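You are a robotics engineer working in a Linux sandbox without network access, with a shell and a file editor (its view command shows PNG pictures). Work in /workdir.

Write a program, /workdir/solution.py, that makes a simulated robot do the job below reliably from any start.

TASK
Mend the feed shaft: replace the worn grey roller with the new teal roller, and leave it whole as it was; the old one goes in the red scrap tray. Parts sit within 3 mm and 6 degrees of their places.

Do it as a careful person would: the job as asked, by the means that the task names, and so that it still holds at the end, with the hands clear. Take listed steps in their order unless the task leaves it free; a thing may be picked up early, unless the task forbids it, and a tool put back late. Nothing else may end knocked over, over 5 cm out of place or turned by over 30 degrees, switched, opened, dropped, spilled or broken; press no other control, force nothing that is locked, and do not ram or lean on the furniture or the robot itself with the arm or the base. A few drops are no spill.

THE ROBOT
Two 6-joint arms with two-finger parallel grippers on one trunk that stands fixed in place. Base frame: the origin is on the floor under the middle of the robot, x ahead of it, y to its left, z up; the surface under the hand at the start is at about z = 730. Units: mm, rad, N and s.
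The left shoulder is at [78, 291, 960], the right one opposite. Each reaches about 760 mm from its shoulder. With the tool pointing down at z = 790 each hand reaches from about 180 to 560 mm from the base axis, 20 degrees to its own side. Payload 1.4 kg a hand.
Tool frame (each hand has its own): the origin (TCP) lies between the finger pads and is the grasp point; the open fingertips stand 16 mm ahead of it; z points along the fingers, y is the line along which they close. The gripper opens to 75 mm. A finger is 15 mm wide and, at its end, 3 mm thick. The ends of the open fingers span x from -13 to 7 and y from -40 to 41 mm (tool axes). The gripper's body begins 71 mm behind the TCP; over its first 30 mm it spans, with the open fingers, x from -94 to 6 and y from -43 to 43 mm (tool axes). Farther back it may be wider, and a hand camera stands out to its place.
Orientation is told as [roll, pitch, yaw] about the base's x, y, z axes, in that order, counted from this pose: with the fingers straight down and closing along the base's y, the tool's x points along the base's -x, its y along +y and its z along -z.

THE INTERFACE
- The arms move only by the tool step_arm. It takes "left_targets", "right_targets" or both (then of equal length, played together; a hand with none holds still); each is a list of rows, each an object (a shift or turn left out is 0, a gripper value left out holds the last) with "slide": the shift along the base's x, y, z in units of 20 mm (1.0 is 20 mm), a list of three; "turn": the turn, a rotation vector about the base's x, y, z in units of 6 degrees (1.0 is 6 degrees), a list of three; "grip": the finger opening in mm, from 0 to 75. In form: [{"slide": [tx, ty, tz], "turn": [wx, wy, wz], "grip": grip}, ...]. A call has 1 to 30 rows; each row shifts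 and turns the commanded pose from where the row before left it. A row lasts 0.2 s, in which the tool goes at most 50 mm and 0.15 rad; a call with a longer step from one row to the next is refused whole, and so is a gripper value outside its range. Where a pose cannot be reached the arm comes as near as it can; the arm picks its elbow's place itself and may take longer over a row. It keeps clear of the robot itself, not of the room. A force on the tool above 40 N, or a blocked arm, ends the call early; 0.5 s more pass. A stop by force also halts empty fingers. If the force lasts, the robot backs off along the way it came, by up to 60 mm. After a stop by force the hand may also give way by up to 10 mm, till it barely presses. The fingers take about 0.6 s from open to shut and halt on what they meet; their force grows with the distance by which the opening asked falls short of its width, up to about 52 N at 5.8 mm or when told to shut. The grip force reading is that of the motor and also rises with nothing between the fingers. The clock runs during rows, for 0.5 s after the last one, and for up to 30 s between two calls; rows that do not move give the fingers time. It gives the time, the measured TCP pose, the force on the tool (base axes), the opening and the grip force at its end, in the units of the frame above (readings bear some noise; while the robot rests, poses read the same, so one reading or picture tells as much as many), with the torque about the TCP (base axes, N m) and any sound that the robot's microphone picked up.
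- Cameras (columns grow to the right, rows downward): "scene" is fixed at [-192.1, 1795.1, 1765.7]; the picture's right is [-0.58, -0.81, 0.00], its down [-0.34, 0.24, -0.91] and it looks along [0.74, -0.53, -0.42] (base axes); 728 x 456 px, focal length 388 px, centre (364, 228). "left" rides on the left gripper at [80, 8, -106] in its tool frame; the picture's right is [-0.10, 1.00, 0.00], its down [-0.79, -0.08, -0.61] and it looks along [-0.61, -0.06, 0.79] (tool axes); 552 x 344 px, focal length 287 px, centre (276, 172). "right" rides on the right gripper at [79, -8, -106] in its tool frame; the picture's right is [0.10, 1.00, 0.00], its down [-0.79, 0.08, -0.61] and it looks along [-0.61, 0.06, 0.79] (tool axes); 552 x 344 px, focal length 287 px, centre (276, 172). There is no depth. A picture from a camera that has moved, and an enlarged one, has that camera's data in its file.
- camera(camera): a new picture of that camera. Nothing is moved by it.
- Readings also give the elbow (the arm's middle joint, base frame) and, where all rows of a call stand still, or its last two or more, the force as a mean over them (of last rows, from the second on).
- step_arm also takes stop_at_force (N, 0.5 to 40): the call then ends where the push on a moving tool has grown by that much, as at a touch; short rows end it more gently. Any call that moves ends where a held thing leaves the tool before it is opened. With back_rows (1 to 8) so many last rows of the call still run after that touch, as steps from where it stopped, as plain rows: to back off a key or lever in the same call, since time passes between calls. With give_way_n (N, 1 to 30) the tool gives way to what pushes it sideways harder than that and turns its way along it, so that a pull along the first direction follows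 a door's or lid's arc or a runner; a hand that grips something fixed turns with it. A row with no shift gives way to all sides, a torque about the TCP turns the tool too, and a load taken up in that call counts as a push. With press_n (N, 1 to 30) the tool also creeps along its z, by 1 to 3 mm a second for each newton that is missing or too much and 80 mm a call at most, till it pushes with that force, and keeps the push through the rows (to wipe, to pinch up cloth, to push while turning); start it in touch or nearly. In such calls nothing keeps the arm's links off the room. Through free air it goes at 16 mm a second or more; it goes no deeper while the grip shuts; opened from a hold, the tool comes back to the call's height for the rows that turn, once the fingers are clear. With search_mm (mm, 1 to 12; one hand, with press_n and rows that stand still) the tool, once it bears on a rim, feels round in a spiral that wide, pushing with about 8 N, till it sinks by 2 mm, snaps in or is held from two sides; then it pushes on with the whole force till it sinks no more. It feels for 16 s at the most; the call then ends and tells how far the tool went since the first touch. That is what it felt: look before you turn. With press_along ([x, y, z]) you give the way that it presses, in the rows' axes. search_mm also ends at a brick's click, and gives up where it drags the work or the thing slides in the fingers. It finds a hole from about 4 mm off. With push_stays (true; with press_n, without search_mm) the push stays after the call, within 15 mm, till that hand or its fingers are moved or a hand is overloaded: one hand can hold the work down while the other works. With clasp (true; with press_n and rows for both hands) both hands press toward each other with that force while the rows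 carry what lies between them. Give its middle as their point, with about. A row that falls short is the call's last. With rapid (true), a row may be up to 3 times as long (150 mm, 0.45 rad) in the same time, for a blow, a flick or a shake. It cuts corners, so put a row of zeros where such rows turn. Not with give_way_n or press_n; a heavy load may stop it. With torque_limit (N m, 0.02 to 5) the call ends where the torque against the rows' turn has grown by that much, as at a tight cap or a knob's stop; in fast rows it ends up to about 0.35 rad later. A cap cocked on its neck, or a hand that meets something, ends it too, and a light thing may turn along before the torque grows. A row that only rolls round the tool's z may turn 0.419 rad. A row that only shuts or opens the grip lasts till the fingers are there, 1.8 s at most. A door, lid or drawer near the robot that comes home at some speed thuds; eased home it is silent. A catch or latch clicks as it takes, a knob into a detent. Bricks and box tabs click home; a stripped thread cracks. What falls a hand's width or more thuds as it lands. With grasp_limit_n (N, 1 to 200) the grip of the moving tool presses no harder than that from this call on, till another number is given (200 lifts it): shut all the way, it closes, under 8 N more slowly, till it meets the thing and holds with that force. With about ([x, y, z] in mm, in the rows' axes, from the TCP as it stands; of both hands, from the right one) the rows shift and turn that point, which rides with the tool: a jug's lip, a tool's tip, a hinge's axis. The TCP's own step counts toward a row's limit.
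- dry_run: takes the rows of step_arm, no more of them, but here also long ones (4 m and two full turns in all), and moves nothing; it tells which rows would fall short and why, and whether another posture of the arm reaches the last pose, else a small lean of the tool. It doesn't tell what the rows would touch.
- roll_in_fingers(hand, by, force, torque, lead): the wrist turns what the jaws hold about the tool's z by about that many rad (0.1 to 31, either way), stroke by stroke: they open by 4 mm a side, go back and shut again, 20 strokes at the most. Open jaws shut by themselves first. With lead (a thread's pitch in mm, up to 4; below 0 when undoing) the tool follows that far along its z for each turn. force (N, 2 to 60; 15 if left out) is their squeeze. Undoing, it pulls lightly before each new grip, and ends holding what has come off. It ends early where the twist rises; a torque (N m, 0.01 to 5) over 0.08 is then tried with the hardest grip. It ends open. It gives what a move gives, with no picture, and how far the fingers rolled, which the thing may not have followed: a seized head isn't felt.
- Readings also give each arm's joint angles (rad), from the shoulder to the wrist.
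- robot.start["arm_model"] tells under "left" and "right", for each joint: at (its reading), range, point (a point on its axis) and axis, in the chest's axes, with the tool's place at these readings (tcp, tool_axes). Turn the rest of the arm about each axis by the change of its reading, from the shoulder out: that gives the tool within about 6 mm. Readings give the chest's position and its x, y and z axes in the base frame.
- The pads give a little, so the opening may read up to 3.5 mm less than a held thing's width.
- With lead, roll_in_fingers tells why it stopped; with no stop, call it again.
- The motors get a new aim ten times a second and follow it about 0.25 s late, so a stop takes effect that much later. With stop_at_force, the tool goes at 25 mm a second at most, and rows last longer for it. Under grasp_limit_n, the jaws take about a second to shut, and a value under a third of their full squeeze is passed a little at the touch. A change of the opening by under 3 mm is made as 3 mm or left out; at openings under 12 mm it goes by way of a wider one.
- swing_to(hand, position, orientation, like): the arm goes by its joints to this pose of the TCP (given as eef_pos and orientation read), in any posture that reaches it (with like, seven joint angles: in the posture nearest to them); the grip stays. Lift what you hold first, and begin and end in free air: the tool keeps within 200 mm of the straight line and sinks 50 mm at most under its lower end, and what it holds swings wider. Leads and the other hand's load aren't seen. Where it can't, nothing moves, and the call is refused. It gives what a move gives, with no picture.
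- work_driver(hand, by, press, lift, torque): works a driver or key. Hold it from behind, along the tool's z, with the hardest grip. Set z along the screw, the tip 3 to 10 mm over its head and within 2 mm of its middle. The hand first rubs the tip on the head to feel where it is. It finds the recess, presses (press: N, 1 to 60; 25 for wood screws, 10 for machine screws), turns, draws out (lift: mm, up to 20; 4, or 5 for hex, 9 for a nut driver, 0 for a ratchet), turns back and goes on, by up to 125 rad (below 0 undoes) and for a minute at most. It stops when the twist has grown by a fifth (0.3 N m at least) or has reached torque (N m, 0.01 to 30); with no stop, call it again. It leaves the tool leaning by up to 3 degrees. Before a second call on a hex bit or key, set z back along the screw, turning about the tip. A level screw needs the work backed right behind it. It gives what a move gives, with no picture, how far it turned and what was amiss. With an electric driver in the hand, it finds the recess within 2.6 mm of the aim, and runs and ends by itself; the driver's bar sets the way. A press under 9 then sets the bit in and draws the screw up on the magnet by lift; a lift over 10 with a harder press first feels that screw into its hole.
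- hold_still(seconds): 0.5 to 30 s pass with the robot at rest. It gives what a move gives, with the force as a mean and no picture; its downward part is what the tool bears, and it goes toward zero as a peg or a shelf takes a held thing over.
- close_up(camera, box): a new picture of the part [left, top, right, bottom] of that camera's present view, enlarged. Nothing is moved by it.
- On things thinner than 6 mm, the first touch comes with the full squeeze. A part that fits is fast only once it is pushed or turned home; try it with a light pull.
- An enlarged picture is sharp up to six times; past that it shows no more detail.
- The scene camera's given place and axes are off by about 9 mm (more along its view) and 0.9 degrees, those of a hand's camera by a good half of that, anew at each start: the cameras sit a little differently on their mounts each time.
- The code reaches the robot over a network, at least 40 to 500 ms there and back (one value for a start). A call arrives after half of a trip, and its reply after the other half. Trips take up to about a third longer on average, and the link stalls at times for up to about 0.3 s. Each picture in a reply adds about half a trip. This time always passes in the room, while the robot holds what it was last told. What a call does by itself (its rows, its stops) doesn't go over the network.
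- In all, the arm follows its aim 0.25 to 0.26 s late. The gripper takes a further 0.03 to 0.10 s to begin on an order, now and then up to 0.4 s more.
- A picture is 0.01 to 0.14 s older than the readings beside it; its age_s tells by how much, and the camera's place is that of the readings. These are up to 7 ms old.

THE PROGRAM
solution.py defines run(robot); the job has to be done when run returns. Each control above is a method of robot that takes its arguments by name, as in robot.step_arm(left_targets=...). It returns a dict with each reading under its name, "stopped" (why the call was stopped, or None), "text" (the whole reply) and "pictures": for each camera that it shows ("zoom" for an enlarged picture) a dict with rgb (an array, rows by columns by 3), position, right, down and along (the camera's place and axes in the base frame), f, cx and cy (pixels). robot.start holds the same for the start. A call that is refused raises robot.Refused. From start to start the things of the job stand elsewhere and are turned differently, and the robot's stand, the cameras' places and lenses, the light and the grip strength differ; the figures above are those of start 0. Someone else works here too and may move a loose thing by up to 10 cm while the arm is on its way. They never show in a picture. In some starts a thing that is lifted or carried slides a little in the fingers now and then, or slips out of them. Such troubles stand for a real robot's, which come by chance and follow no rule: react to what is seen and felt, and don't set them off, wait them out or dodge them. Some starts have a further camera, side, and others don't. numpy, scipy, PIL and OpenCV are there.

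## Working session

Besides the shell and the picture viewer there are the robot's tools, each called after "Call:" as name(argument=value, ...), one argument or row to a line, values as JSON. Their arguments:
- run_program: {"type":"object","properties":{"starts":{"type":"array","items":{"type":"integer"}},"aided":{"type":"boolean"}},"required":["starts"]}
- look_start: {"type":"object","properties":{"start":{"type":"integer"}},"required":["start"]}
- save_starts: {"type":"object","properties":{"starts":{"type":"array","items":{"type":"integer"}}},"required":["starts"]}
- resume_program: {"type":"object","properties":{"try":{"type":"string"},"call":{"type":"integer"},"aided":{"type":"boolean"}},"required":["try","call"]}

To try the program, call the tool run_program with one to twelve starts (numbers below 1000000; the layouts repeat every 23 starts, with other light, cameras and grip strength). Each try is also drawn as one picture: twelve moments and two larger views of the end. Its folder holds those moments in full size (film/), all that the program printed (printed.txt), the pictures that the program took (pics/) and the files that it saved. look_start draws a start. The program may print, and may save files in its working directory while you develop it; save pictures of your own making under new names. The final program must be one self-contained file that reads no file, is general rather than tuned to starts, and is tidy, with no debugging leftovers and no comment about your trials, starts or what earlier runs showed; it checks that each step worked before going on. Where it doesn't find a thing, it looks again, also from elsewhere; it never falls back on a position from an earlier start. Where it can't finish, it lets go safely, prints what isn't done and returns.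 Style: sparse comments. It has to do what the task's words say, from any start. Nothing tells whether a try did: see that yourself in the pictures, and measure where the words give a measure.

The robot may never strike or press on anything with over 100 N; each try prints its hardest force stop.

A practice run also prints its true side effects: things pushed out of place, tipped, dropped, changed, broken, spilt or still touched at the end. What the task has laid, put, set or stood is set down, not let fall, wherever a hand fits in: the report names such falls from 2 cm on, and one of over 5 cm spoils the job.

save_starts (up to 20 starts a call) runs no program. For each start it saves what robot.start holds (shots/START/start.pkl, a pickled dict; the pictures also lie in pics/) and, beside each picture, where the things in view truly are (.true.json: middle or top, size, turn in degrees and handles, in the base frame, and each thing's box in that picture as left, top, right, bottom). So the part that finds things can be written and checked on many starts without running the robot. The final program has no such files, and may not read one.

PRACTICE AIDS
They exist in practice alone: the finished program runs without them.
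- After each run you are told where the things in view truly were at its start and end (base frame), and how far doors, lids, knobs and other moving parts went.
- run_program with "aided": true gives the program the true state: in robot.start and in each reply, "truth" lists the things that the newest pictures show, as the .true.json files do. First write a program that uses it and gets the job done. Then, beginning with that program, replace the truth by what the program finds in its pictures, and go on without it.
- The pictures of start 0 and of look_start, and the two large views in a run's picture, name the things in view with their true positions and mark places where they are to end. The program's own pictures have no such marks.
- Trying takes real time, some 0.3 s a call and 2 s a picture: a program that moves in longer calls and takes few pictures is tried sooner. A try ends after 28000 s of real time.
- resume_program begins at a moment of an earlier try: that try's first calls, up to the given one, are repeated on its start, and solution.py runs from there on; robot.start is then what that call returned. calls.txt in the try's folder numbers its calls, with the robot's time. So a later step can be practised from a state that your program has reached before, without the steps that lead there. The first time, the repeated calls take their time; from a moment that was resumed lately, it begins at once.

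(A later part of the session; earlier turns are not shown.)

```bash
cd /workdir; cat src/g_job.py
```

```text
class Job(Planner):
    def __init__(self, robot):
        super().__init__(robot)
        self.watched = self.askew = False

    @staticmethod
    def fit_load(hand, view, start):
        """The load may slide between the pads; it is taken to have swung there only where that is plain."""
        spread = (3, 3, 0.001, 0.03 if hand.load.flatted else 0.001)
        steady = fit([view], hand.load.solids, start, spread)
        swung = fit([view], hand.load.solids, steady.pose, spread, hinge=hand.pose.R[:, 1])
        angle, gain = norm(swung.pose.axis - steady.pose.axis), swung.evidence - steady.evidence
        return swung if angle > rad(4) and gain > 0.08 * steady.count else steady

    def see_load(self, hand):
        """Measures how the load sits in the fingers."""
        part, tool = hand.load, hand.pose
        view = hand.look((tool * hand.seen)(part.middle), 80)
        best, most = tool * hand.seen, 0
        for turn, reach in [(0, 5)] + [(turn, 20) for turn in range(-40, 41, 8)]:
            pose = tool * Pose(TIP / 2, spin([0, rad(turn), 0])) * Pose(-TIP / 2) * hand.seen
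            shifts = grid((reach, 0.7), (0.7, 0.7), (reach, 0.7)) @ tool.R.T
            found = self.fit_load(hand, view, pose + shifts[match(view, part.solids, pose, shifts).argmax()])
            moved = norm(found.pose(part.middle) - tool(hand.seen(part.middle)))
            evidence = found.evidence - found.count * (0.1 + moved / 100 + abs(turn) / 300)
            if evidence > most and (moved < 6 or colour_share(view, part.solids, found.pose)[0] > 0.5):
                best, most = found.pose, evidence
                if reach == 5 and found.quality > 0.55:
                    break
        hand.seen = hand.held = tool.inv * best

    def sight(self, hand, part):
        """Updates the pose of a loose part from close by, and tells whether it is still there."""
        place = self.places[part]
        view = hand.look(place(part.middle), 100)
        turn = 0.1 if part.flatted or abs(place.axis[2]) < 0.9 else 0.001
        found = track(view, part.solids, place, 22, (8, 1.5, 0.002, turn))
        if found and norm(found.p - place.p) < (8 if part is GEAR else 15):
            self.places[part] = found.turned(tooth_phase(view, found)) if part is GEAR and stands(found) else found
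        else:
            self.lose(part, (found or place)(part.middle))
        return part in self.places

    def pick(self, hand, part, grasp):
        hand.grip(grasp.width + OPENING)
        hand.travel(self.places[part] * grasp.tool + 45 * UP)
        if not self.sight(hand, part):
            raise Trouble(f"the {part.name} isn't where it was")
        place = self.places[part]
        tool = place * grasp.tool
        self.lose(part, place(part.middle))
        hand.move(tool + 32 * UP, step=12)
        hand.approach(tool, 10 * UP)
        hand.close_on(part, place)
        hand.move(tool + 40 * UP, step=12)
        self.see_load(hand)

    def lower(self, hand, place, clearance):
        """Lowers the load from a clearance above the place, and lets go once it bears on something."""
        part, axes = hand.load, hand.carrying(place).R
        hand.travel(hand.carrying(place) + (clearance + 20) * UP)
        self.see_load(hand)
        if not stands(place):
            place = part.resting(part.foot(place), axes @ hand.held.R)
        hand.move(hand.carrying(place) + clearance * UP, step=5)
        if hand.touch_down(hand.carrying(place)) > 14:
            self.avoided.append(place(part.middle))
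            raise Trouble(f"something is in the way of the {part.name}")
        self.places[part] = part.resting(part.foot(hand.pose * hand.held), settled(part, place.R))
        hand.grip(hand.gap + OPENING)
        hand.move(hand.pose + 48 * UP, step=15)

    def set_down(self, hand, place):
        part = hand.load
        self.lower(hand, place, 12)
        key_unsure = part is GEAR and WORN not in self.stack
        if key_unsure or not (stands(place) and self.sight(hand, part)):
            self.lose(part, place(part.middle))
            self.find(part)

    def park(self, hand):
        part = hand.load
        for pitch in all_release_pitches(part, hand.held) + [rad(25)]:
            for place in self.landings(hand, part, hand.held, hand.gap, pitch, self.spots(part)):
                return self.set_down(hand, place)
        raise Trouble(f"there is no room for the {part.name}")

    def make_ready(self, part):
        """Moves a loose part till it can be taken as suits where it belongs, and returns that hand and grasp."""
        for _ in range(5):
            taker = self.taker(part, self.places[part], self.suiting(part))
            if taker:
                hand, grasp, self.places[part] = taker
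                return hand, grasp
            hand, grasp, place = self.plan_relay(part)
            self.pick(hand, part, grasp)
            self.set_down(hand, place)
        raise Trouble(f"the {part.name} can't be taken the right way round")

    def fetch(self, part):
        hand, grasp = self.make_ready(part)
        self.pick(hand, part, grasp)
        return hand

    def hold_stand(self, hand):
        """Brings the shut fingertips onto the stand's foot and returns their pose."""
        tool = self.holding_pose(hand)
        way = heading(bearing(tool.axis))
        hand.grip(0)
        hand.travel(tool + (90 * UP - 60 * way), alone=False)
        hand.approach(tool + 3 * UP, 8 * UP - 12 * way, 2)
        for force in (5, 15):
            hand.move(tool, push=-force * UP, step=5, learn=0)
        return tool

    def free_stand(self, hand, tool):
        way = heading(bearing(tool.axis))
        hand.move(tool + 3 * UP, step=5)
        hand.move(tool + (10 * UP - 15 * way), tool + (90 * UP - 90 * way))
        hand.grip(75)
        hand.withdraw()

    def pull_cap(self, hand, holding):
        tool = hand.pose
        for force in range(4, 56, 3):
            if force % 9 == 4 and hand.other.force[2] < 28:
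                hand.other.move(holding, push=-(24 + force / 2) * UP, step=5, learn=0)
            hand.move(tool + force / 6 * UP, push=force * UP, step=3, learn=0, rest=2)
            if hand.pose.p[2] - tool.p[2] > 12:
                return self.sounds.append("pop")
        raise Trouble("the cap doesn't come off")

    def reach_for(self, part):
        """Brings the left hand's open fingers up to the topmost part on the shaft, and returns their grasp."""
        for hand, grasp in self.shaft_grasps(part, [self.left]):
            hand.grip(grasp.width + OPENING)
            tool = self.seat(part) * grasp.tool
            hand.travel(tool - 50 * heading(facing(tool)))
            self.sight_stand(hand)
            return grasp
        raise Trouble("the shaft is out of reach")

    def take_hold(self, part, grasp):
        tool = self.seat(part) * grasp.tool
        self.left.approach(tool, -12 * heading(facing(tool)))
        self.left.close_on(part, self.seat(part))
        self.stack.pop()

    def take_off(self, part):
        """Lifts the topmost part off the shaft with the left hand; for the cap, the right one holds the stand down."""
        hand, grasp = self.left, self.reach_for(part)
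        if part is CAP:
            holding = self.hold_stand(hand.other)
            self.sight_stand(hand)
            self.take_hold(part, grasp)
            self.pull_cap(hand, holding)
            hand.move(hand.carrying(self.seat(part, SHAFT_TOP + 35)), step=10)
            self.free_stand(hand.other, holding)
        else:
            self.take_hold(part, grasp)
            hand.slide(hand.carrying(self.seat(part, SHAFT_TOP + 12)))
            hand.move(hand.carrying(self.seat(part, SHAFT_TOP + 35)), step=10)
        return hand

    def scrap(self, hand):
        self.see_load(hand)
        self.lower(hand, self.landing_in_tray(hand), 34)
        self.find_tray(hand)

    @property
    def scrapped(self):
        return (WORN in self.places and self.tray is not None
                and norm((self.places[WORN](WORN.middle) - self.tray)[:2]) < 50)

    def load_on_stand(self, hand):
        return self.stand.inv * hand.pose * hand.held

    def correction(self, view, part, place):
        """What puts a camera right against the stand; the part at its place hides some of that."""
        view, shape = view.without(place(part.corners)), assembly(self.stack)
        found = fit([view], shape, hunt(view, shape, self.stand, 6), (2, 1, 0.004, 0.002), prior=self.stand)
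        if found.quality < 0.3:
            raise Trouble("the shaft isn't where it was")
        return self.stand * found.pose.inv

    def gauge(self, hand):
        """Measures where the load is beside the shaft's tip, with both cameras."""
        part, place = hand.load, hand.pose * hand.seen
        view = hand.look(place.p - 20 * UP, 150)
        correction = self.correction(view, part, place)
        place = correction * place
        if self.watched:
            side_view = hand.other.look(self.stand(75 * UP), 175)
            side_view.camera = self.correction(side_view, part, place) * side_view.camera
            place = cross_check(correction(view.camera.p), side_view, part, place)
        hand.held = Pose(hand.pose.inv(place.p), hand.seen.R)

    def align(self, hand, turn):
        """Brings the load's bore over the shaft's tip."""
        def above(height):
            return hand.carrying(self.seat(hand.load, SHAFT_TOP + height).turned(turn))

        hand.move(hand.pose + UP * max(SHAFT_TOP + 8 - self.load_on_stand(hand).p[2], 0), above(14), step=5)
        self.see_load(hand)
        hand.move(above(9), step=4)
        self.gauge(hand)
        for _ in range(4):
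            hand.approach(above(4), 8 * UP, tries=1)
            self.gauge(hand)
            off = self.load_on_stand(hand)
            if norm(off.p[:2]) < 1.7 and norm(off.axis[:2]) < 0.035:
                return

    def threaded(self, hand):
        """Whether the shaft is in the load's bore; the cap goes on so little that only sight can tell."""
        if hand.load is CAP:
            self.gauge(hand)
        aside, height = (3, CAP.seat + 4.5) if hand.load is CAP else (8, THREADED)
        off = self.load_on_stand(hand).p
        return norm(off[:2]) < aside and off[2] < height

    def feel_on(self, hand):
        """Pushes the load onto the shaft's tip, lightly at first, and feels round for it if it stays on top."""
        for force, search in ((4, {}), (7, {}), (5, {"search_mm": 3.5})):
            if self.load_on_stand(hand).p[2] > THREADED:
                hand.feel_down(force, 0 if search else 20, **search)

    def ease_on(self, hand):
        """Lowers the cap bit by bit and shifts it where it rests, since a sudden drop would jolt the gear round."""
        aside, stops = 0 * UP, 0
        for _ in range(14):
            height = self.load_on_stand(hand).p[2]
            if height < CAP.seat + 2.5:
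                return
            hand.move(hand.carrying(self.seat(CAP, height - 2.2)) + aside, step=0.7, learn=0)
            if self.load_on_stand(hand).p[2] > height - 0.7:
                stops += 1
                aside = 0.8 * np.sqrt(stops) * heading(2.4 * stops)

    def thread(self, hand):
        part = hand.load
        for turn in (0, 0, 0) + (11, -11, 22, -22) * part.keyed:
            self.align(hand, rad(turn))
            (self.ease_on if part is CAP else self.feel_on)(hand)
            if self.threaded(hand):
                return
        raise Trouble(f"the {part.name} doesn't go onto the shaft")

    def push_cap(self, hand, tool, most):
        """Pushes ever harder till the cap snaps home, then works it round in case it is down but cocked."""
        pushes = [(force, 0 * UP) for force in range(4, most + 1, 4)]
        pushes += [(12, 3 * heading(facing(tool) + way)) for way in rad([0, 90, 180, 270, 0])]
        for force, aside in pushes:
            if not self.cap_fast and hand.pose.p[2] > tool.p[2] - 18:
                hand.move(tool + (aside - force / 8 * UP), push=-force * UP, step=3, learn=0, rest=2)
        for _ in range(2):
            hand.move(hand.pose + 2 * UP, step=3, learn=0)

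    def sink(self, hand):
        """Lowers a threaded load to its seat; where it binds, a lighter grip lets it line up with the shaft."""
        for attempt in range(4):
            depth = self.load_on_stand(hand).p[2] - hand.load.seat
            if depth < 3:
                return
            if attempt == 1:
                hand.squeeze(8)
            elif attempt:
                hand.rock(hand.carrying(self.seat(hand.load, hand.load.seat + depth + 2)), UP, rad(3))
            hand.feel_down(5 + attempt, depth)

    @staticmethod
    def back_off(hand):
        hand.grip(hand.gap + OPENING)
        hand.move(hand.pose + 7 * UP, hand.pose + (7 * UP - 50 * heading(facing(hand.pose))), step=15)

    def leave_on_shaft(self, hand):
        """Seats a threaded load, lets go, backs away and looks whether it sits as it should."""
        part = hand.load
        if part is CAP:
            self.push_cap(hand, hand.carrying(self.seat(part)), 24)
        else:
            self.sink(hand)
        self.lose(part, self.stand.p)
        self.back_off(hand)
        if not self.seated(self.sight_stand(hand), part):
            raise Trouble(f"the {part.name} isn't on its seat")
        self.stack.append(part)

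    def watch(self, hand, lookout):
        try:
            hand.travel(lookout, alone=False)
        except Trouble:
            return False
        self.sight_stand(hand)
        return True

    def put_on(self, hand):
        tools = [hand.carrying(self.seat(hand.load, height)) for height in (SHAFT_TOP + 28, SHAFT_TOP, hand.load.seat)]
        hand.travel(tools[0])
        hand.other.grip(75)
        lookouts = islice(self.lookouts(hand, tools, hand.gap + OPENING), 3)
        self.watched = any(self.watch(hand.other, lookout) for lookout in lookouts)
        if not self.watched:
            hand.other.withdraw()
        self.thread(hand)
        self.leave_on_shaft(hand)

    def true_up(self):
        """Turns the new roller back, and with it what rests on it, if it has turned within its key's play."""
        for tries_left in range(3 * (self.setbacks < 6), -1, -1):
            turn = self.roller_turn()
            self.askew = abs(turn) > rad(4)
            if not (self.askew and tries_left):
                return
            hand, grasp = self.left, self.reach_for(NEW)
            tool = self.seat(NEW).turned(turn) * grasp.tool
            hand.approach(tool, -12 * heading(facing(tool)))
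            hand.squeeze(20)
            hand.move(self.stand.turned(-turn) * self.stand.inv * hand.pose, step=2, learn=0)
            self.back_off(hand)

    def press_on_top(self):
        hand, top = self.left, (CAP.seat + CAP.length + 2) * UP
        yaw = hand.yaw_to(self.stand.p)
        above = self.stand(top + 50 * UP)
        pitch = next((pitch for pitch in rad([15, 22, 30]) if hand.arm.reaches(tip_at(above, yaw, pitch))), rad(36))
        hand.travel(tip_at(self.stand(top + 25 * UP), yaw, pitch) - 25 * heading(yaw))
        hand.grip(0)
        self.sight_stand(hand)
        tool = tip_at(self.stand(top), yaw, pitch) + 0.5 * heading(yaw)
        hand.approach(tool + 3 * UP, 9 * UP)
        self.push_cap(hand, tool, 36)
        hand.move(tool + 2 * UP, tool + 25 * UP, step=5)
        hand.grip(75)

    def press_by_sides(self):
        self.take_hold(CAP, self.reach_for(CAP))
        self.leave_on_shaft(self.left)

    def fasten_cap(self):
        for press in (self.press_on_top, self.press_by_sides) * 2:
            if not self.cap_fast:
                press()
        if not self.cap_fast:
            self.take_off(CAP)
            raise Trouble("the cap doesn't snap home")

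    def retreat(self, hand):
        """Gets the hand clear of whatever it was at; a load on the shaft stays there."""
        if hand.lost_load:
            self.lose(hand.load, hand.pose.p)
            hand.grip(2 * hand.load.body.radius + OPENING)
        if hand.load and (self.cap_fast if hand.load is CAP else self.threaded(hand)):
            self.leave_on_shaft(hand)
        tool = hand.pose
        if not hand.load and self.stand and norm((tool.p - self.stand.p)[:2]) < 45 and tool.p[2] < TABLE + 145:
            way = unit(tool.axis * [1, 1, 0])
            hand.move(tool + 4 * UP, tool + (10 * UP - 55 * way), tool + (60 * UP - 100 * way), step=8, learn=0)
        hand.move(hand.pose + UP * max(TABLE + 185 - hand.pose.p[2], 0), step=15, learn=0)
        if not hand.load:
            hand.grip(75)

    def recover(self):
        for hand in self.hands:
            self.retreat(hand)
        if self.table:
            self.find_stand()
            for hand in self.hands:
                if hand.load:
                    self.park(hand)

    def step(self):
        """Does the next thing, and tells whether the job is done."""
        if not self.table:
            self.survey()
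        elif lost := [part for part in [WORN] + MENDED if self.is_lost(part)]:
            self.find(lost[0])
        elif WORN in self.stack and abs(self.places[NEW].axis[2]) < 0.5:
            self.make_ready(NEW)  # standing it up takes room, so this comes before any part is laid out
        elif WORN in self.stack[:-1]:
            self.park(self.take_off(self.stack[-1]))
        elif not self.scrapped:
            self.find_tray(self.left)
            self.scrap(self.take_off(WORN) if WORN in self.stack else self.fetch(WORN))
        elif self.stack != MENDED:
            part = MENDED[len(self.stack)]
            if part is GEAR:
                self.true_up()
            self.put_on(self.fetch(part))
        elif not self.cap_fast:
            self.fasten_cap()
        else:
            return self.check()
        return False

    def check(self):
        """A last look at the shaft and the tray."""
        self.true_up()
        tray = self.tray
        self.find_tray(self.left)
        if norm(self.tray - tray) > 15:
            self.lose(WORN, self.tray)
        return self.scrapped

    def left_undone(self):
        if not self.scrapped:
            yield "the worn roller isn't in the scrap tray"
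        for part in MENDED:
            if part not in self.stack:
                yield f"the {part.name} isn't on the shaft"
        if CAP in self.stack and not self.cap_fast:
            yield "the cap isn't pressed home"
        if self.askew:
            yield "the new roller isn't in line with the shaft's flat"

    def work(self):
        troubled = False
        while self.setbacks < 12:
            try:
                if troubled:
                    self.recover()
                troubled = False
                if self.step():
                    return
            except (Trouble, ValueError) as trouble:
                print("Setback:", trouble)
                self.setbacks += 1
                troubled = True

    def finish(self):
        """Puts down whatever is still held and takes the hands clear."""
        for action, hand in product((self.retreat, self.park) * 3 + (Hand.withdraw,), self.hands):
            try:
                if hand.load or action != self.park:
                    action(hand)
            except (Trouble, ValueError) as trouble:
                print("Setback:", trouble)


def run(robot):
    job = Job(robot)
    job.work()
    job.finish()
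    undone = list(job.left_undone())
    print("Not done: " + "; ".join(undone) if undone else "Done: the shaft is mended and the worn roller scrapped.")
```

```bash
cd /workdir; cat src/e_cell.py
```

```text
class Cell:
    """What is known of the table, and the ways to find it out."""

    def __init__(self, robot):
        self.sounds = ["snap"]  # the cap's snaps and pops so far; it starts out fast
        self.hands = self.left, self.right = Hand(robot, "left", self.sounds), Hand(robot, "right", self.sounds)
        self.left.other, self.right.other = self.right, self.left
        self.stand = self.anchor = self.tray = self.table = None  # the anchor is where the stand's turn was found
        self.stack = [WORN] + MENDED[1:]
        self.places, self.last_seen, self.tops = {}, {}, {}
        self.tried, self.avoided = [], []  # places searched in vain, and places where something was in the way
        self.setbacks = 0

    @property
    def variation(self):
        """From -1 to 1, another after each setback, so that a second look is from elsewhere."""
        return np.sin(2.4 * self.setbacks)

    @property
    def cap_fast(self):
        return self.sounds[-1] == "snap"

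    def seat(self, part, height=None):
        return self.stand * Pose(UP * (part.seat if height is None else height))

    def scan(self):
        """Pictures of the whole table, as (hand, shot)."""
        scans = []
        for hand in self.hands:
            side = np.sign(hand.shoulder[1])
            for yaw, pitch in ((15, 3), (25, 28), (-15, 20)):
                place = [290, side * (190 + 50 * self.variation), TABLE + 260]
                hand.travel(Pose(place, attitude(rad(-side * yaw), rad(pitch))))
                scans.append((hand, hand.shoot()))
        return scans

    def past_stand(self, view):
        """The view, told that the stand hides what lies behind it."""
        return view.without(grid((22, 22), (22, 22), (68, 68)) + self.stand.p + 68 * UP)

    def survey(self):
        scans = self.scan()
        middle, reach = np.array([500, 0, TABLE]), (210, 360)
        for place in search([hand.view(shot) for hand, shot in scans], unkeyed(assembly(self.stack)), middle, reach):
            sightings = self.calibrate(place)
            if sightings:
                break
        else:
            raise Trouble("the feed shaft wasn't found")
        close = [hand.view(shot) for hand, shot, _ in sightings]
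        self.turn_stand(close, [hand.drift(shot.q) * shot.read * stand for hand, shot, stand in sightings])
        views = [self.past_stand(hand.view(shot)) for hand, shot in scans]
        self.table = TableMap(views + [self.past_stand(view) for view in close], self.stand)
        self.tray = self.tray_in(views, middle)
        for point in self.candidates(views, NEW)[:1]:
            self.last_seen[NEW] = point
            self.tops[NEW] = UP + unit((point - self.table.board_middle) * [1, 1, 0])  # or toppled off the board

    def calibrate(self, place):
        """Looks at the stand from several sides and calibrates both arms on it."""
        shape, sightings = unkeyed(assembly(self.stack)), []
        for hand in self.hands:
            shots, stand = [], Pose(place)
            for pitch, turn, back, height in ((8, 0, 130, 170), (29, 29, 110, 120), (46, 0, 130, 90),
                                              (29, -29, 110, 120), (29, 0, 90, 130)):
                yaw = hand.yaw_to(stand.p) + rad(turn + 10 * self.variation)
                goal = Pose(stand.p + height * UP - back * heading(yaw), attitude(yaw, rad(pitch)))
                if not hand.arm.reaches(goal, 0.05):
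                    continue
                hand.move(goal) if shots else hand.travel(goal)
                shot = hand.shoot(stand(60 * UP), 210)
                found = track(hand.view(shot), shape, stand, 25 if shots else 55, (30, 30, 0.1, 0.01), 0.06)
                if found:
                    shots.append(shot)
                    stand = found
                elif not shots:
                    break
            if len(shots) < 3:
                return None
            hand.calibrate_mount(shots)
            for shot in shots:
                found = track(hand.view(shot), shape, stand, 25, (30, 30, 0.1, 0.01), 0.06)
                sightings += [(hand, shot, shot.read.inv * found)] if found else []
        place, error = calibrate_joints(self.hands, sightings, place)
        if error > 1.5:
            raise Trouble("the views of the shaft don't agree")
        self.stand = Pose(place)
        return sightings

    def turn_stand(self, views, poses):
        """Finds which way the shaft's flat faces from the flat of the roller on it."""
        shape = assembly(self.stack)
        poses = [Pose(pose.p, swing(UP, pose.axis)) for pose in poses]
        turn = best_turn(views, roller_in(shape), poses)
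        fits = [fit([view], shape, pose.turned(turn), (3, 3, 0.02, 0.2)) for view, pose in zip(views, poses)]
        self.stand = upright(self.stand.p, turn + np.median([wrap(found.pose.yaw - turn) for found in fits]))
        self.anchor = self.stand.p

    def unknown_ground(self, points):
        """Which points are over something other than table, board or tray that may be tall, being far enough off."""
        far = norm(points[:, :2]) > norm(self.stand.p[:2]) - 20
        return far & self.table.foreign[self.table.index(points)] & ~self.over_tray(points, 40)

    def over_tray(self, points, margin):
        tray = np.inf if self.tray is None else self.tray
        return norm((points - tray)[..., :2]) < 60 + margin

    def clear_above(self, points):
        return not (self.unknown_ground(points) & (points[:, 2] < TABLE + 285)).any()

    def face(self, hand, point, turn=0.0, distance=330):
        """Brings the hand's camera to bear on a point from above, if it can."""
        for away in (distance, 410, 490):
            for pose in hand.viewpoints(point, away, rad(turn + 12 * self.variation)):
                if self.clear_above(pose(gripper_points(75))):
                    hand.travel(pose)
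                    return True
        return False

    def sight_stand(self, hand):
        """Updates the stand's pose from a new picture, which it returns."""
        view = hand.look(self.stand(62 * UP), 175)
        found = track(view, assembly(self.stack), upright([*self.stand.p[:2], TABLE], self.stand.yaw), 10,
                      (5, 3, 0.01, 0.001))
        if not found:
            raise Trouble("the shaft isn't where it was")
        self.stand = found
        if WORN in self.stack and GEAR in self.stack:
            self.stand = found.turned(self.stand_turn(view))
        return view

    def flat_turn(self, view):
        """How far the roller on the shaft is turned from the stand."""
        fits = [fit([view], roller_in(assembly(self.stack)), self.stand.turned(turn), (0.7, 1, 0.001, 0.2))
                for turn in rad([-16, -8, 0, 8, 16])]
        return wrap(max(fits, key=lambda found: found.evidence).pose.yaw - self.stand.yaw)

    def roller_turn(self):
        """The same, from two new pictures that have the flat at a slant, where its turn shows best."""
        def misfit(hand, turn):
            return abs(abs(wrap(hand.yaw_to(self.stand.p) + rad(turn) - self.stand.yaw)) - rad(117))

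        turns = []
        for hand, turn in sorted(product(self.hands, range(-30, 31, 15)), key=lambda look: misfit(*look)):
            if self.face(hand, self.stand(70 * UP), turn, 290):
                turns.append(self.flat_turn(self.sight_stand(hand)))
            if len(turns) == 2:
                return np.mean(turns)
        raise Trouble("the shaft can't be looked at")

    def stand_turn(self, view):
        """How far the stand has turned: roughly by the worn roller's flat, finely by the gear's teeth."""
        rough = 0.6 * self.flat_turn(view)
        gear = fit([view], GEAR.solids[:2], self.seat(GEAR).turned(rough), (0.5, 1, 0.001, 0.001)).pose
        return rough + tooth_phase(view, gear)

    def seated(self, view, part):
        """Whether the part shows on its seat, and the picture fits the shaft better with it than without."""
        solids = [solid for solid in part.solids if solid.edges != "o"]
        found = fit([view], solids, hunt(view, solids, self.seat(part), 2), (0.5, 1.5, 0.001, 0.05))
        bare, full = (fit([view], assembly(parts), self.stand, (1, 1, 0.002, 0.001))
                      for parts in (self.stack, self.stack + [part]))
        return (norm(found.pose.p - self.seat(part).p) < 4 and found.quality > 0.4 and full.evidence > bare.evidence
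                and colour_share(view, solids, found.pose)[0] > 0.5)

    def find_stand(self):
        """Finds the stand again, and whether a missing part has come down its shaft."""
        hand, shape, old = self.left, unkeyed(assembly(self.stack)), np.r_[self.stand.p[:2], TABLE]
        views, poses = [], []
        for turn in (25, -25):
            self.face(hand, self.stand(70 * UP), turn, 290)
            places = [self.stand.p] if poses else [old] + search([hand.look()], shape, old, (120, 120), 2)
            for place in places:
                view = hand.look(place + 62 * UP, 190)
                found = track(view, shape, upright(place, self.stand.yaw), 12, (10, 2, 0.01, 0.001))
                if found:
                    self.stand, views, poses = found, views + [view], poses + [found]
                    break
        if not poses:
            raise Trouble("the feed shaft wasn't found again")
        if self.stack and norm(self.stand.p - self.anchor) > 12:
            self.turn_stand(views, poses)
        for part in [WORN] + MENDED:
            if self.is_lost(part) and part.seat == MENDED[len(self.stack) % 5].seat and self.seated(views[-1], part):
                self.stack.append(part)

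    def is_lost(self, part):
        return part not in [*self.stack, *self.places, self.left.load, self.right.load]

    @staticmethod
    def tray_in(views, near):
        """The middle of the scrap tray, from the view that shows it most completely."""
        best = (0.35, None)
        for view in views:
            pixels = blob(view, "red", near)
            if pixels is not None:
                points = view.at_height(pixels, TABLE + 20)[:, :2].astype(np.float32)
                centre, sides, _ = cv2.minAreaRect(points)
                misfit = np.abs(np.array(sides) / 128 - 1).max()
                if misfit < best[0]:
                    best = (misfit, np.r_[centre, TABLE + 4])
        return best[1]

    def find_tray(self, hand):
        tray = self.tray
        for _ in range(3):
            if tray is None:
                tray = self.tray_in([owner.view(shot) for owner, shot in self.scan()], self.stand.p)
            if tray is not None and self.face(hand, tray, distance=380):
                expected, tray = tray, self.tray_in([hand.look()], tray)
                if tray is not None and norm(tray - expected) < 25:
                    self.tray = tray
                    return
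        raise Trouble("the scrap tray wasn't found")

    def candidates(self, views, part):
        """Where the part may lie, the likeliest first."""
        cells = (grid((270, 3), (570, 3), (0, 1)) + [470, 0, TABLE]).reshape(181, -1, 3)
        weights = 1.0 * (norm(cells - self.stand.p) > 30)
        weights *= np.min([norm((cells - hand.shoulder)[..., :2]) for hand in self.hands], 0) < 690
        if part.colour not in HUES:
            known = [place(other.corners) for other, place in self.places.items()] + [self.stand(corners_of(STAND))]
            views = [reduce(View.without, known, view) for view in views]
            room, board = self.table.at(cells)
            weights *= np.where(self.over_tray(cells, 55) | (board > -12), 1, np.clip(room / 24, 0.05, 1))
            weights *= np.clip((norm(cells - self.stand.p) - 45) / 25, 0, 1)
        for point in self.tried:
            weights[norm((cells - point)[..., :2]) < 25] *= 0.3
        if part in self.last_seen:
            weights /= 1 + (norm((cells - self.last_seen[part])[..., :2]) / 200) ** 2
        return likely_places(views, part, cells + (part.middle + 2 * UP), weights)

    def two_views(self, point):
        """Close views of a point from different sides, as (hand, view)."""
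        for hand, turn in product(sorted(self.hands, key=lambda hand: norm(hand.shoulder - point)), (-30, 30)):
            if self.face(hand, point, turn):
                view = self.past_stand(hand.look(point, 110))
                if view.shows(point[None])[0]:
                    yield hand, view

    def inspect(self, part, point):
        """Notes the part's pose if two views show it near the point."""
        for _ in range(2):
            views = list(islice(self.two_views(point), 2))
            found = recognise([view for _, view in views], part, point) if len(views) == 2 else None
            if found is None or not -12 < part.foot(found)[2] - TABLE < 26:
                return False
            expected, point = point, found(part.middle)
            if norm(point - expected) < 18:
                break
        if part is GEAR and stands(found):
            view = views[-1][0].look(point, 50)
            found = track(view, unkeyed(part.solids), found, 5, (3, 1, 0.001, 0.001))
            if not found:
                return False
            found = found.turned(key_turn(view, found))
            found = found.turned(tooth_phase(view, found))
        if part.reversible and found.axis @ self.tops.get(part, UP) < -0.5:
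            found *= Pose(part.length * UP, spin([np.pi, 0, 0]))  # the ends look alike, so its top points as it did
        self.places[part] = found
        return True

    def find(self, part):
        """Looks for a part where it was last seen, then all over the table."""
        if part in self.last_seen and self.inspect(part, self.last_seen[part]):
            return
        views = [self.past_stand(hand.view(shot)) for hand, shot in self.scan()]
        for point in self.candidates(views, part):
            if self.inspect(part, point):
                return self.tried.clear()
            self.tried.append(point)
        raise Trouble(f"the {part.name} wasn't found")

    def lose(self, part, point):
        self.tops[part] = self.places.pop(part, Pose()).axis
        self.last_seen[part] = np.r_[point[:2], TABLE + 4] + part.middle
```

```bash
cd /workdir; cat src/c_sight.py
```

```text
HUES = {"red": (3, 12, 0.6), "yellow": (39, 14, 0.56), "teal": (168, 25, 0.35), "blue": (227, 18, 0.34)}


def white_of(rgb):
    """The camera's colour cast, taken from the palest quarter of a picture."""
    pale = rgb[rgb.min(-1) >= np.percentile(rgb.min(-1), 75)] + 1.0
    return np.median(pale / pale.mean(1, keepdims=True), 0).clip(0.9, 1.1)


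class View:
    """A picture with the place of its camera and the grippers that may hide things in it."""

    def __init__(self, picture, camera, blocks=()):
        self.rgb = picture["rgb"]
        self.size = np.array(self.rgb.shape[1::-1])
        self.focal = picture["f"]
        self.centre = np.array([picture["cx"], picture["cy"]]) - 0.5
        self.camera, self.blocks = camera, blocks
        self.smooth = cv2.GaussianBlur(np.float32(self.rgb), (0, 0), 0.8)

    def project(self, points):
        local = (points - self.camera.p) @ self.camera.R
        return self.centre + self.focal * local[..., :2] / np.maximum(local[..., 2:], 1)

    def ray(self, pixels):
        flat = (np.asarray(pixels, float) - self.centre) / self.focal
        return unit(np.concatenate([flat, np.ones_like(flat[..., :1])], -1) @ self.camera.R.T)

    def at_height(self, pixels, height):
        ray = self.ray(pixels)
        return self.camera.p + ray * (height - self.camera.p[2]) / np.minimum(ray[..., 2:], -1e-3)

    def grain(self, point):
        """Millimetres to a pixel at a point."""
        return (point - self.camera.p) @ self.camera.axis / self.focal

    def shows(self, points, margin=0.4):
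        pixels = self.project(points)
        seen = ((pixels > 3) & (pixels < self.size - 4)).all(-1)
        for planes in self.blocks:
            near = planes[:, :3] @ self.camera.p + planes[:, 3] - margin
            far = points[seen] @ planes[:, :3].T + (planes[:, 3] - margin)
            if ((near > 0) & (far > 0)).any(-1).all():
                continue
            cross = near / (near - far + 1e-9)
            enter, leave = np.where(far < near, cross, 0).max(-1), np.where(far > near, cross, 1).min(-1)
            seen[seen] = np.maximum(enter, 0) >= np.minimum(leave, 1)
        return seen

    def sample(self, image, pixels):
        rows = pixels.reshape(len(pixels), -1, 2).astype(np.float32)
        values = cv2.remap(image, rows, None, cv2.INTER_LINEAR, borderMode=cv2.BORDER_REPLICATE)
        return values.reshape(pixels.shape[:-1] + image.shape[2:])

    @cached_property
    def light(self):
        return 255 * (self.smooth / 255) ** 1.8

    @cached_property
    def slopes(self):
        """Edge strength from 0 to 255 across each of eight directions."""
        image = cv2.GaussianBlur(16 * np.sqrt(np.float32(self.rgb) + 5), (0, 0), 1.5)
        dx, dy = cv2.Sobel(image, -1, 1, 0) / 8, cv2.Sobel(image, -1, 0, 1) / 8
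        across = np.array([np.sqrt(cv2.transform((dx * np.cos(way) + dy * np.sin(way)) ** 2, np.ones((1, 3))))
                           for way in np.float32(np.arange(8) * np.pi / 8)])
        strength = np.maximum(across - np.roll(across, 4, 0), 0)
        return np.pad(np.uint8(255 * strength / (strength + 5)), ((0, 0), (1, 1), (1, 1)))

    @cached_property
    def texture(self):
        return self.slopes.max(0)[1:-1, 1:-1]

    @cached_property
    def colours(self):
        hue, strength, value = cv2.split(cv2.cvtColor(self.smooth, cv2.COLOR_RGB2HSV))
        lit = (value > 18) | (value > 6) & (strength > 0.7)
        masks = {name: lit & (np.abs((hue - middle + 180) % 360 - 180) < width) & (strength > least)
                 for name, (middle, width, least) in HUES.items()}
        bright = np.percentile(value, 85)
        masks.update(black=value < 12 + 0.2 * bright, grey=strength < 0.43,
                     dark=(value < 25 + 0.5 * bright) & ((strength < 0.3) | (np.abs(hue - 225) < 50)))
        return {name: np.uint8(mask) for name, mask in masks.items()}

    @cached_property
    def oddness(self):
        """How much each pixel stands out from the surface round it, from 0 to 1."""
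        around = cv2.medianBlur(np.ascontiguousarray(self.rgb, np.uint8), 71)
        contrast = np.tanh(2 * norm(np.log((self.smooth + 12) / (around + 12.0))))
        return np.float32(0.4 * contrast + 0.6 * self.texture / 255)

    def shifted(self, shift):
        view = copy(self)
        view.camera = self.camera + shift
        view.blocks = [np.c_[planes[:, :3], planes[:, 3] - planes[:, :3] @ shift] for planes in self.blocks]
        return view

    def without(self, corners):
        """The same view, not to be trusted where a convex thing hides it."""
        view = copy(self)
        view.blocks = [*self.blocks, ConvexHull(corners).equations]
        return view

    def normals(self, points, tangents):
        return unit(self.project(points + 0.1 * tangents) - self.project(points))[:, ::-1] * [-1, 1]

    def edges(self, points, tangents, reach):
        """Where the picture's edges lie next to predicted ones: pixels, normals and how clear they are."""
        pixels, normals = self.project(points), self.normals(points, tangents)
        steps = np.arange(-reach - 1, reach + 1.01, 0.5)
        line = pixels[:, None] + steps[:, None] * normals[:, None]
        beside = 2 * normals[:, None, ::-1] * [-1, 1]
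        light = sum(self.sample(self.light, line + k * beside) for k in (-1, 0, 1)) / 3
        slope, steps = norm(light[:, 2:] - light[:, :-2]), steps[1:-1]
        best = np.argmax(slope * np.exp(-0.8 * (steps / reach) ** 2), 1).clip(1, len(steps) - 2)
        before, peak, after = (slope[np.arange(len(best)), best + k] for k in (-1, 0, 1))
        offset = steps[best] + 0.5 * np.clip((before - after) / np.minimum(before - 2 * peak + after, -1e-6) / 2, -1, 1)
        level = light[np.arange(len(best)), best + 1].mean(-1)
        return pixels + offset[:, None] * normals, normals, peak ** 2 / (peak ** 2 + 2 + 0.5 * level)


def seen_edges(view, shape, pose, step):
    eye = pose.inv(view.camera.p)
    points, tangents = shape(eye, step) if callable(shape) else outline(shape, eye, step)
    seen = view.shows(pose(points))
    return points[seen], tangents[seen], seen.sum() / max(len(seen), 1)


def match(view, shape, pose, shifts=np.zeros((1, 3))):
    """How well the outline lies on the picture's edges for each shift of the pose."""
    points, tangents, _ = seen_edges(view, shape, pose, 5 * view.grain(pose.p))
    if len(points) < 6:
        return np.zeros(len(shifts))
    points = pose(points)
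    normals = view.normals(points, tangents @ pose.R.T)
    way = np.round(np.arctan2(normals[:, 1], normals[:, 0]) * 8 / np.pi).astype(int) % 8
    local, scores = np.float32(view.camera.inv(points).T[:, None]), []
    (column, row), rows = (view.centre + 1).tolist(), int(view.size[1]) + 2
    for some in np.array_split(np.float32(shifts @ view.camera.R), 1 + len(shifts) // 400):
        x, y, z = local + some.T[..., None]
        scale = float(view.focal) / np.maximum(z, 1)
        y = np.clip(y * scale + row, 0, rows - 1) + np.float32(way * rows)
        scores.append(cv2.remap(view.slopes.reshape(8 * rows, -1), x * scale + column, y, cv2.INTER_NEAREST).mean(1))
    return np.concatenate(scores) / 255


def grid(*spans):
    """All combinations of values from -reach to reach, for each (reach, step)."""
    axes = [np.arange(-int(reach / step), int(reach / step) + 1) * step for reach, step in spans]
    return np.stack(np.meshgrid(*axes, indexing="ij"), -1).reshape(-1, len(axes))


def hunt(view, shape, pose, reach, lean=0.0, middle=0.0):
    """The best match within reach of the pose, leaning by up to lean about a point at height middle."""
    pivot = pose(UP * middle)
    sight = swing(view.camera.axis, unit(pivot - view.camera.p)) @ view.camera.R
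    step = 2 * view.grain(pivot)
    shifts = grid((reach, step), (reach, step), (min(reach, 14), 0.035 * norm(pivot - view.camera.p))) @ sight.T
    best = (-1, pose)
    for turn in grid((lean, 0.06), (0, 1), (lean, 0.03)) @ sight.T:
        leaning = Pose(pivot, spin(turn) @ pose.R) * Pose(-UP * middle)
        scores = match(view, shape, leaning, shifts)
        if scores.max() > best[0]:
            best = scores.max(), leaning + shifts[scores.argmax()]
    return best[1]


class Fit(namedtuple("Fit", "pose quality share count")):
    """A pose, the share of its outline that lies on edges, the share in view, and the outline's length in points."""

    @property
    def evidence(self):
        return self.count * (self.quality - 0.25)


def fit(views, shape, pose, spread, reaches=(6, 4, 3, 2.5), prior=None, hinge=np.zeros(3)):
    """Refines a pose on the edges.

    spread is its doubt about the prior as (level, height, lean, turn); about the hinge it may swing freely.
    """
    prior = pose if prior is None else prior
    doubts = np.vstack([np.diag(np.array(spread, float)[[0, 0, 1, 2, 2, 3]]), np.r_[0, 0, 0, 0.15 * hinge]])
    doubts = doubts @ np.kron(np.eye(2), prior.R)
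    stiffness = np.linalg.inv(doubts.T @ doubts)
    for reach in reaches:
        marks, shares = [], []
        for view in views:
            points, tangents, share = seen_edges(view, shape, pose, 3 * view.grain(pose.p))
            shares.append(share)
            if len(points):
                marks.append((view, points, *view.edges(pose(points), tangents @ pose.R.T, reach)))
        if not marks:
            return Fit(pose, 0.0, 0.0, 0)
        clear = np.concatenate([mark[4] for mark in marks])
        for _ in range(3):
            misses, slopes = [], []
            for view, points, pixels, normals, _ in marks:
                local = (view.camera.inv * pose)(points)
                pull = np.c_[normals, -(normals * local[:, :2]).sum(1) / local[:, 2]] * view.focal / local[:, 2:]
                pull = pull @ view.camera.R.T @ pose.R
                misses.append(((view.project(pose(points)) - pixels) * normals).sum(1))
                slopes.append(np.c_[pull, np.cross(points, pull)])
            miss, slope = np.concatenate(misses), np.vstack(slopes)
            weighted = slope.T * clear / (1 + (3.5 * miss / reach) ** 2) ** 2
            away = prior.inv * pose
            pose = pose.nudged(-np.linalg.solve(weighted @ slope + stiffness,
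                                                weighted @ miss + stiffness @ np.r_[away.p, spin_of(away.R)]))
    return Fit(pose, np.mean((np.abs(miss) < 1) & (clear > 0.3)), max(shares), len(miss))


def colour_share(view, solids, pose, shifts=np.zeros((1, 3))):
    """How much of the solids, above all the first, shows their colours, for each shift of the pose."""
    shares = []
    for colour, points in patches(solids, pose.inv(view.camera.p)):
        points = pose(points)
        points = points[view.shows(points)] if len(shifts) == 1 else points
        if len(points):
            shares.append(view.sample(view.colours[colour], view.project(points + shifts[:, None])).mean(1))
    return np.minimum(np.mean(shares, 0), shares[0] + 0.2) if shares else np.zeros(len(shifts))


def track(view, solids, pose, reach, spread, lean=0.0):
    """The pose of a thing that is expected within reach of a pose, or None if it isn't there."""
    middle = max(solid.high for solid in solids) / 2
    found = fit([view], solids, hunt(view, solids, pose, reach, lean, middle), spread, prior=pose)
    there = found.quality > 0.4 and found.share > 0.3 and colour_share(view, solids, found.pose)[0] > 0.55
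    return found.pose if there else None


def search(views, solids, centre, reach, count=4):
    """The likeliest places within reach (x, y) of centre for a thing that stands at centre's height."""
    found = []
    for view, offset in product(views, grid((reach[0] + 30, 60), (reach[1] + 30, 60), (0, 1))):
        pose = Pose(centre + offset)
        if view.grain(pose.p) < 0.1:
            continue
        step = max(1.5, 1.3 * view.grain(pose.p))
        shifts = grid((31, step), (31, step), (0, 1))
        shifts = shifts[view.shows(pose.p + shifts + UP * solids[0].high / 2)]
        shares = colour_share(view, solids, pose, shifts) if len(shifts) > 1 else np.zeros(1)
        if shares.max() > 0.4:
            scores = shares * (0.15 + match(view, solids, pose, shifts))
            found.append((scores.max(), pose.p + shifts[scores.argmax()]))
    places = []
    for _, place in sorted(found, key=lambda item: -item[0]):
        if all(norm(place - other) > 30 for other in places):
            places.append(place)
    return places[:count]


def likely_places(views, part, cells, weights, count=5):
    """The cells of a level grid, 3 mm apart, where the views agree that something like the part lies."""
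    maps = []
    for view in views:
        seen = view.shows(cells, margin=7)
        coloured = cv2.erode(view.colours[part.colour], np.ones((5, 5) if part.colour == "grey" else (1, 1)))
        signs = seen * view.sample(view.oddness * coloured, view.project(cells))
        maps.append(np.ma.array(cv2.GaussianBlur(signs, (0, 0), part.body.radius / 6), mask=~seen))
    maps = np.ma.array(maps)
    scores = (np.ma.median(maps, 0) * np.minimum(maps.count(0) / 3, 1)).filled(0) * weights
    places = []
    while len(places) < count and scores.max() > 0.02:
        places.append(cells.reshape(-1, 3)[scores.argmax()])
        scores[norm(cells - places[-1]) < 32] = 0
    return places


def blob(view, colour, point):
    """The pixels of the patch of a colour that best combines size and nearness to a point."""
    mask = cv2.morphologyEx(view.colours[colour], cv2.MORPH_OPEN, np.ones((3, 3), np.uint8))
    count, labels, stats, centres = cv2.connectedComponentsWithStats(mask)
    if count < 2:
        return None
    away = norm(centres[1:] - view.project(point)) * view.grain(point)
    return np.argwhere(labels == 1 + np.argmax(stats[1:, cv2.CC_STAT_AREA] / (1 + (away / 30) ** 2)))[:, ::-1]


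def poses_by_silhouette(views, part, centre, count=8):
    """Poses, upright or not, whose silhouettes agree best with the part's coloured patches."""
    corners = corners_of([part.body]) - part.middle
    leans = [spin(UP * 0)] + [spin(heading(way) * lean) for lean in rad(np.arange(10, 91, 10))
                              for way in rad(np.arange(0, 360, 15))]
    turns = [spin(UP * yaw) for yaw in rad(np.arange(0, 360, 15 if part.flatted else 360))]
    axes = np.array([lean @ turn for lean in leans for turn in turns])
    ways = np.array([heading(angle)[:2] for angle in rad(np.arange(0, 360, 15))])
    for _ in range(2):
        misses, slopes = [], []
        for view in views:
            pixels = blob(view, part.colour, centre)
            if pixels is None:
                return []
            drawn = view.project(corners @ axes.transpose(0, 2, 1) + centre)
            misses.append(((pixels @ ways.T).max(0) - (drawn @ ways.T).max(1)) * view.grain(centre))
            slopes.append(ways @ (view.project(centre + np.eye(3)) - view.project(centre)).T * view.grain(centre))
        miss, slope = np.hstack(misses), np.vstack(slopes)
        centres = centre + miss @ np.linalg.pinv(slope).T
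        order = np.argsort(np.abs(miss - (centres - centre) @ slope.T).mean(1))
        centre = centres[order[0]]
    chosen = []
    for index in order[:400]:
        if all(np.trace(axes[index].T @ axes[other]) < 2.85 for other in chosen):
            chosen.append(index)
    return [Pose(centres[index], axes[index]) * Pose(-part.middle) for index in chosen[:count]]


def agree(views, part, poses, lean):
    """Fits one pose to several views, each of which has placed the part a little differently."""
    middles = np.array([fit([view], part.solids, pose, (6, 3, 0.02, 0.1)).pose(part.middle)
                        for view, pose in zip(views, poses)])
    rays = unit(middles - [view.camera.p for view in views])
    across = np.eye(3) - rays[:, :, None] * rays[:, None]
    middle = np.linalg.solve(across.sum(0) + 0.01 * np.eye(3),
                             np.einsum("nij,nj->i", across, middles) + 0.01 * middles.mean(0))
    misses = np.einsum("nij,nj->ni", across, middle - middles)
    views = [view.shifted(miss) for view, miss in zip(views, misses)]
    found = fit(views, part.solids, Pose(middle, poses[0].R) * Pose(-part.middle), (3, 3, lean, 0.15))
    shares = [colour_share(view, part.solids, found.pose)[0] for view in views]
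    return found if norm(misses).max() < 5 and np.mean(shares) > 0.45 else None


def cross_check(eye, side_view, part, pose):
    """Corrects how far a part is from the eye that saw it by the bearing that a second camera has on it."""
    ray = unit(pose(part.middle) - eye)
    shifts, body = grid((7, 0.5), (4, 0.5)) @ [ray, UP], [part.body._replace(edges=part.body.edges + "b")]
    best = pose + shifts[np.argmax(match(side_view, body, pose, shifts) - (norm(shifts) / 25) ** 2)]
    seen = fit([side_view], body, best, (0.5, 0.5, 0.001, 0.001), (3, 2.5)).pose.p
    across = np.cross(seen - side_view.camera.p, UP)
    pose += ray * ((seen - pose.p) @ across) / (ray @ across)
    return pose + UP * (seen - pose.p) / 2


def recognise(views, part, point):
    """The pose of a part that lies near a point in any way, or None."""
    guesses = []
    for axes in part.rests():
        poses = [hunt(view, part.solids, Pose(point, axes) * Pose(-part.middle), 20) for view in views]
        guesses.append((sum(match(view, part.solids, pose)[0] for view, pose in zip(views, poses)), poses))
    fits = [(agree(views, part, poses, 0.003), 0.25) for _, poses in sorted(guesses, key=lambda g: -g[0])[:8]]
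    if part.colour != "grey":
        for pose in poses_by_silhouette(views, part, point):
            found = agree(views, part, [hunt(view, part.solids, pose, 3) for view in views], 0.15)
            fits.append((found, 0.33 if found and 0.19 < abs(found.pose.axis[2]) < 0.98 else 0.45))
    fits = [(found.count * (found.quality - doubt), found.pose)
            for found, doubt in fits if found and found.quality > 0.42]
    return part.levelled(max(fits, key=lambda item: item[0])[1]) if fits else None


def best_turn(views, solids, poses):
    """The turn about its axis that best fits a keyed thing, given its pose in each view."""
    return max(rad(np.arange(0, 360, 5)),
               key=lambda turn: sum(match(view, solids, pose.turned(turn))[0] for view, pose in zip(views, poses)))


def key_turn(view, pose):
    """How far the gear is turned from a pose, going by the straight side of its dark bore."""
    cells = (grid((6, 0.1), (6, 0.1), (0, 1)) + (GEAR.length - 0.5) * UP).reshape(121, 121, 3)
    shade = view.sample(view.smooth, view.project(pose(cells))).mean(-1)
    labels = cv2.connectedComponents(np.uint8(shade <= np.percentile(shade, [15, 70]) @ [0.6, 0.4]))[1]
    bore = cells[labels == labels[60, 60]]

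    def flatness(turn):
        extents = (bore - bore.mean(0)) @ heading(turn)
        return np.exp(4 * extents - 5 * extents.max()).sum()

    return max(rad(np.arange(360)), key=flatness)


def tooth_phase(view, pose):
    """How far the gear is turned from a pose, within half a tooth."""
    angles = np.arange(20 * TEETH) * np.pi / (10 * TEETH)
    ring = np.array([16 * heading(angle) + GEAR.body.high * UP for angle in angles])
    seen = view.shows(pose(ring)) & in_sight(ring, pose.inv(view.camera.p), GEAR.body, GEAR.solids)
    shade = np.log(view.sample(view.smooth, view.project(pose(ring))).mean(-1) + 10)
    contrast = (np.roll(shade, 10) - shade) * (seen & np.roll(seen, 10))
    wave = np.mean(contrast * np.exp(1j * TEETH * (angles - FIRST_GAP)))
    return np.angle(wave) / TEETH if abs(wave) > 0.05 else 0.0


def inside(mask):
    """How many cells deep each cell lies in a mask; negative outside it."""
    depths = [cv2.distanceTransform(np.uint8(side), cv2.DIST_L2, 5) for side in (np.pad(mask, 1), ~np.pad(mask, 1))]
    return (depths[0] - depths[1])[1:-1, 1:-1].clip(-1000)


class TableMap:
    """Where there is bare table, and where the wooden board lies."""
    REACH, STEP = (360, 520), 4
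    WOOD = (0.16, -0.27)  # its red and blue against green, relative to the table's

    def __init__(self, views, stand):
        self.centre = stand.p
        cells = self.cells()
        apart = norm(cells - stand.p)
        looks, bare, wood = np.zeros([3, *apart.shape])
        for view in views:
            steep = unit(cells - view.camera.p)[..., 2] < -0.3
            seen = view.shows(cells, margin=4) & (apart > 62) & steep
            pixels = view.project(cells)
            colour = view.sample(view.smooth, pixels)
            tint = np.log((colour[..., ::2] + 12) / (colour[..., 1:2] + 12))
            sample = tint[seen & (apart < 220) & (norm(tint) < 0.2)]
            if len(sample) > 200:
                tint -= np.median(sample, 0)
                looks += seen
                bare += seen & (norm(tint) < 0.15) & (view.sample(view.texture, pixels) < 140)
                washed_out = (colour[..., 0] > 225) & (tint[..., 0] > -0.05) & (tint[..., 1] < -0.15)
                wood += seen & ((norm(tint - self.WOOD) < 0.1) | washed_out)
        labels = cv2.connectedComponents(np.uint8((bare > 0.6 * looks) | (apart <= 70)), connectivity=4)[1]
        self.room = self.STEP * inside(labels == labels[self.index(stand.p)])
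        self.board = self.STEP * inside(self.board_in(wood > 0.5 * looks))
        self.board_middle = cells.reshape(-1, 3)[self.board.argmax()]
        self.foreign, self.inland = self.sort_out()

    def cells(self):
        cells = grid(*[(reach, self.STEP) for reach in self.REACH], (0, 1)) + self.centre
        return cells.reshape(2 * self.REACH[0] // self.STEP + 1, -1, 3)

    def board_in(self, mask):
        """The mask's biggest patch with its gaps filled, if it is about as big as the board."""
        mask = cv2.morphologyEx(np.uint8(mask), cv2.MORPH_OPEN, np.ones((4, 4), np.uint8))
        contours, filled = cv2.findContours(mask, cv2.RETR_EXTERNAL, cv2.CHAIN_APPROX_SIMPLE)[0], 0 * mask
        for patch in sorted(contours, key=cv2.contourArea)[-1:]:
            if 10000 < cv2.contourArea(cv2.convexHull(patch)) * self.STEP ** 2 < 42000:
                cv2.fillConvexPoly(filled, cv2.convexHull(patch), 1)
        return filled > 0

    def index(self, points):
        index = np.clip((points - self.centre)[..., :2] + self.REACH, 0, 2 * np.array(self.REACH)) / self.STEP
        return tuple(np.moveaxis(np.round(index).astype(int), -1, 0))

    def at(self, points):
        """How far points lie inside the bare table and inside the board."""
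        index = self.index(points)
        return self.room[index], self.board[index]

    def sort_out(self):
        """Which cells hold something other than table or board, and how far each is from the table's near edge."""
        cells = self.cells()
        beyond = np.max([self.at(cells * share) for share in np.linspace(0.4, 0.97, 20)], (0, 1)) > 8
        neither = (self.room < 4) & (self.board < -24)
        return neither & beyond, self.STEP * inside(~neither | beyond)
```

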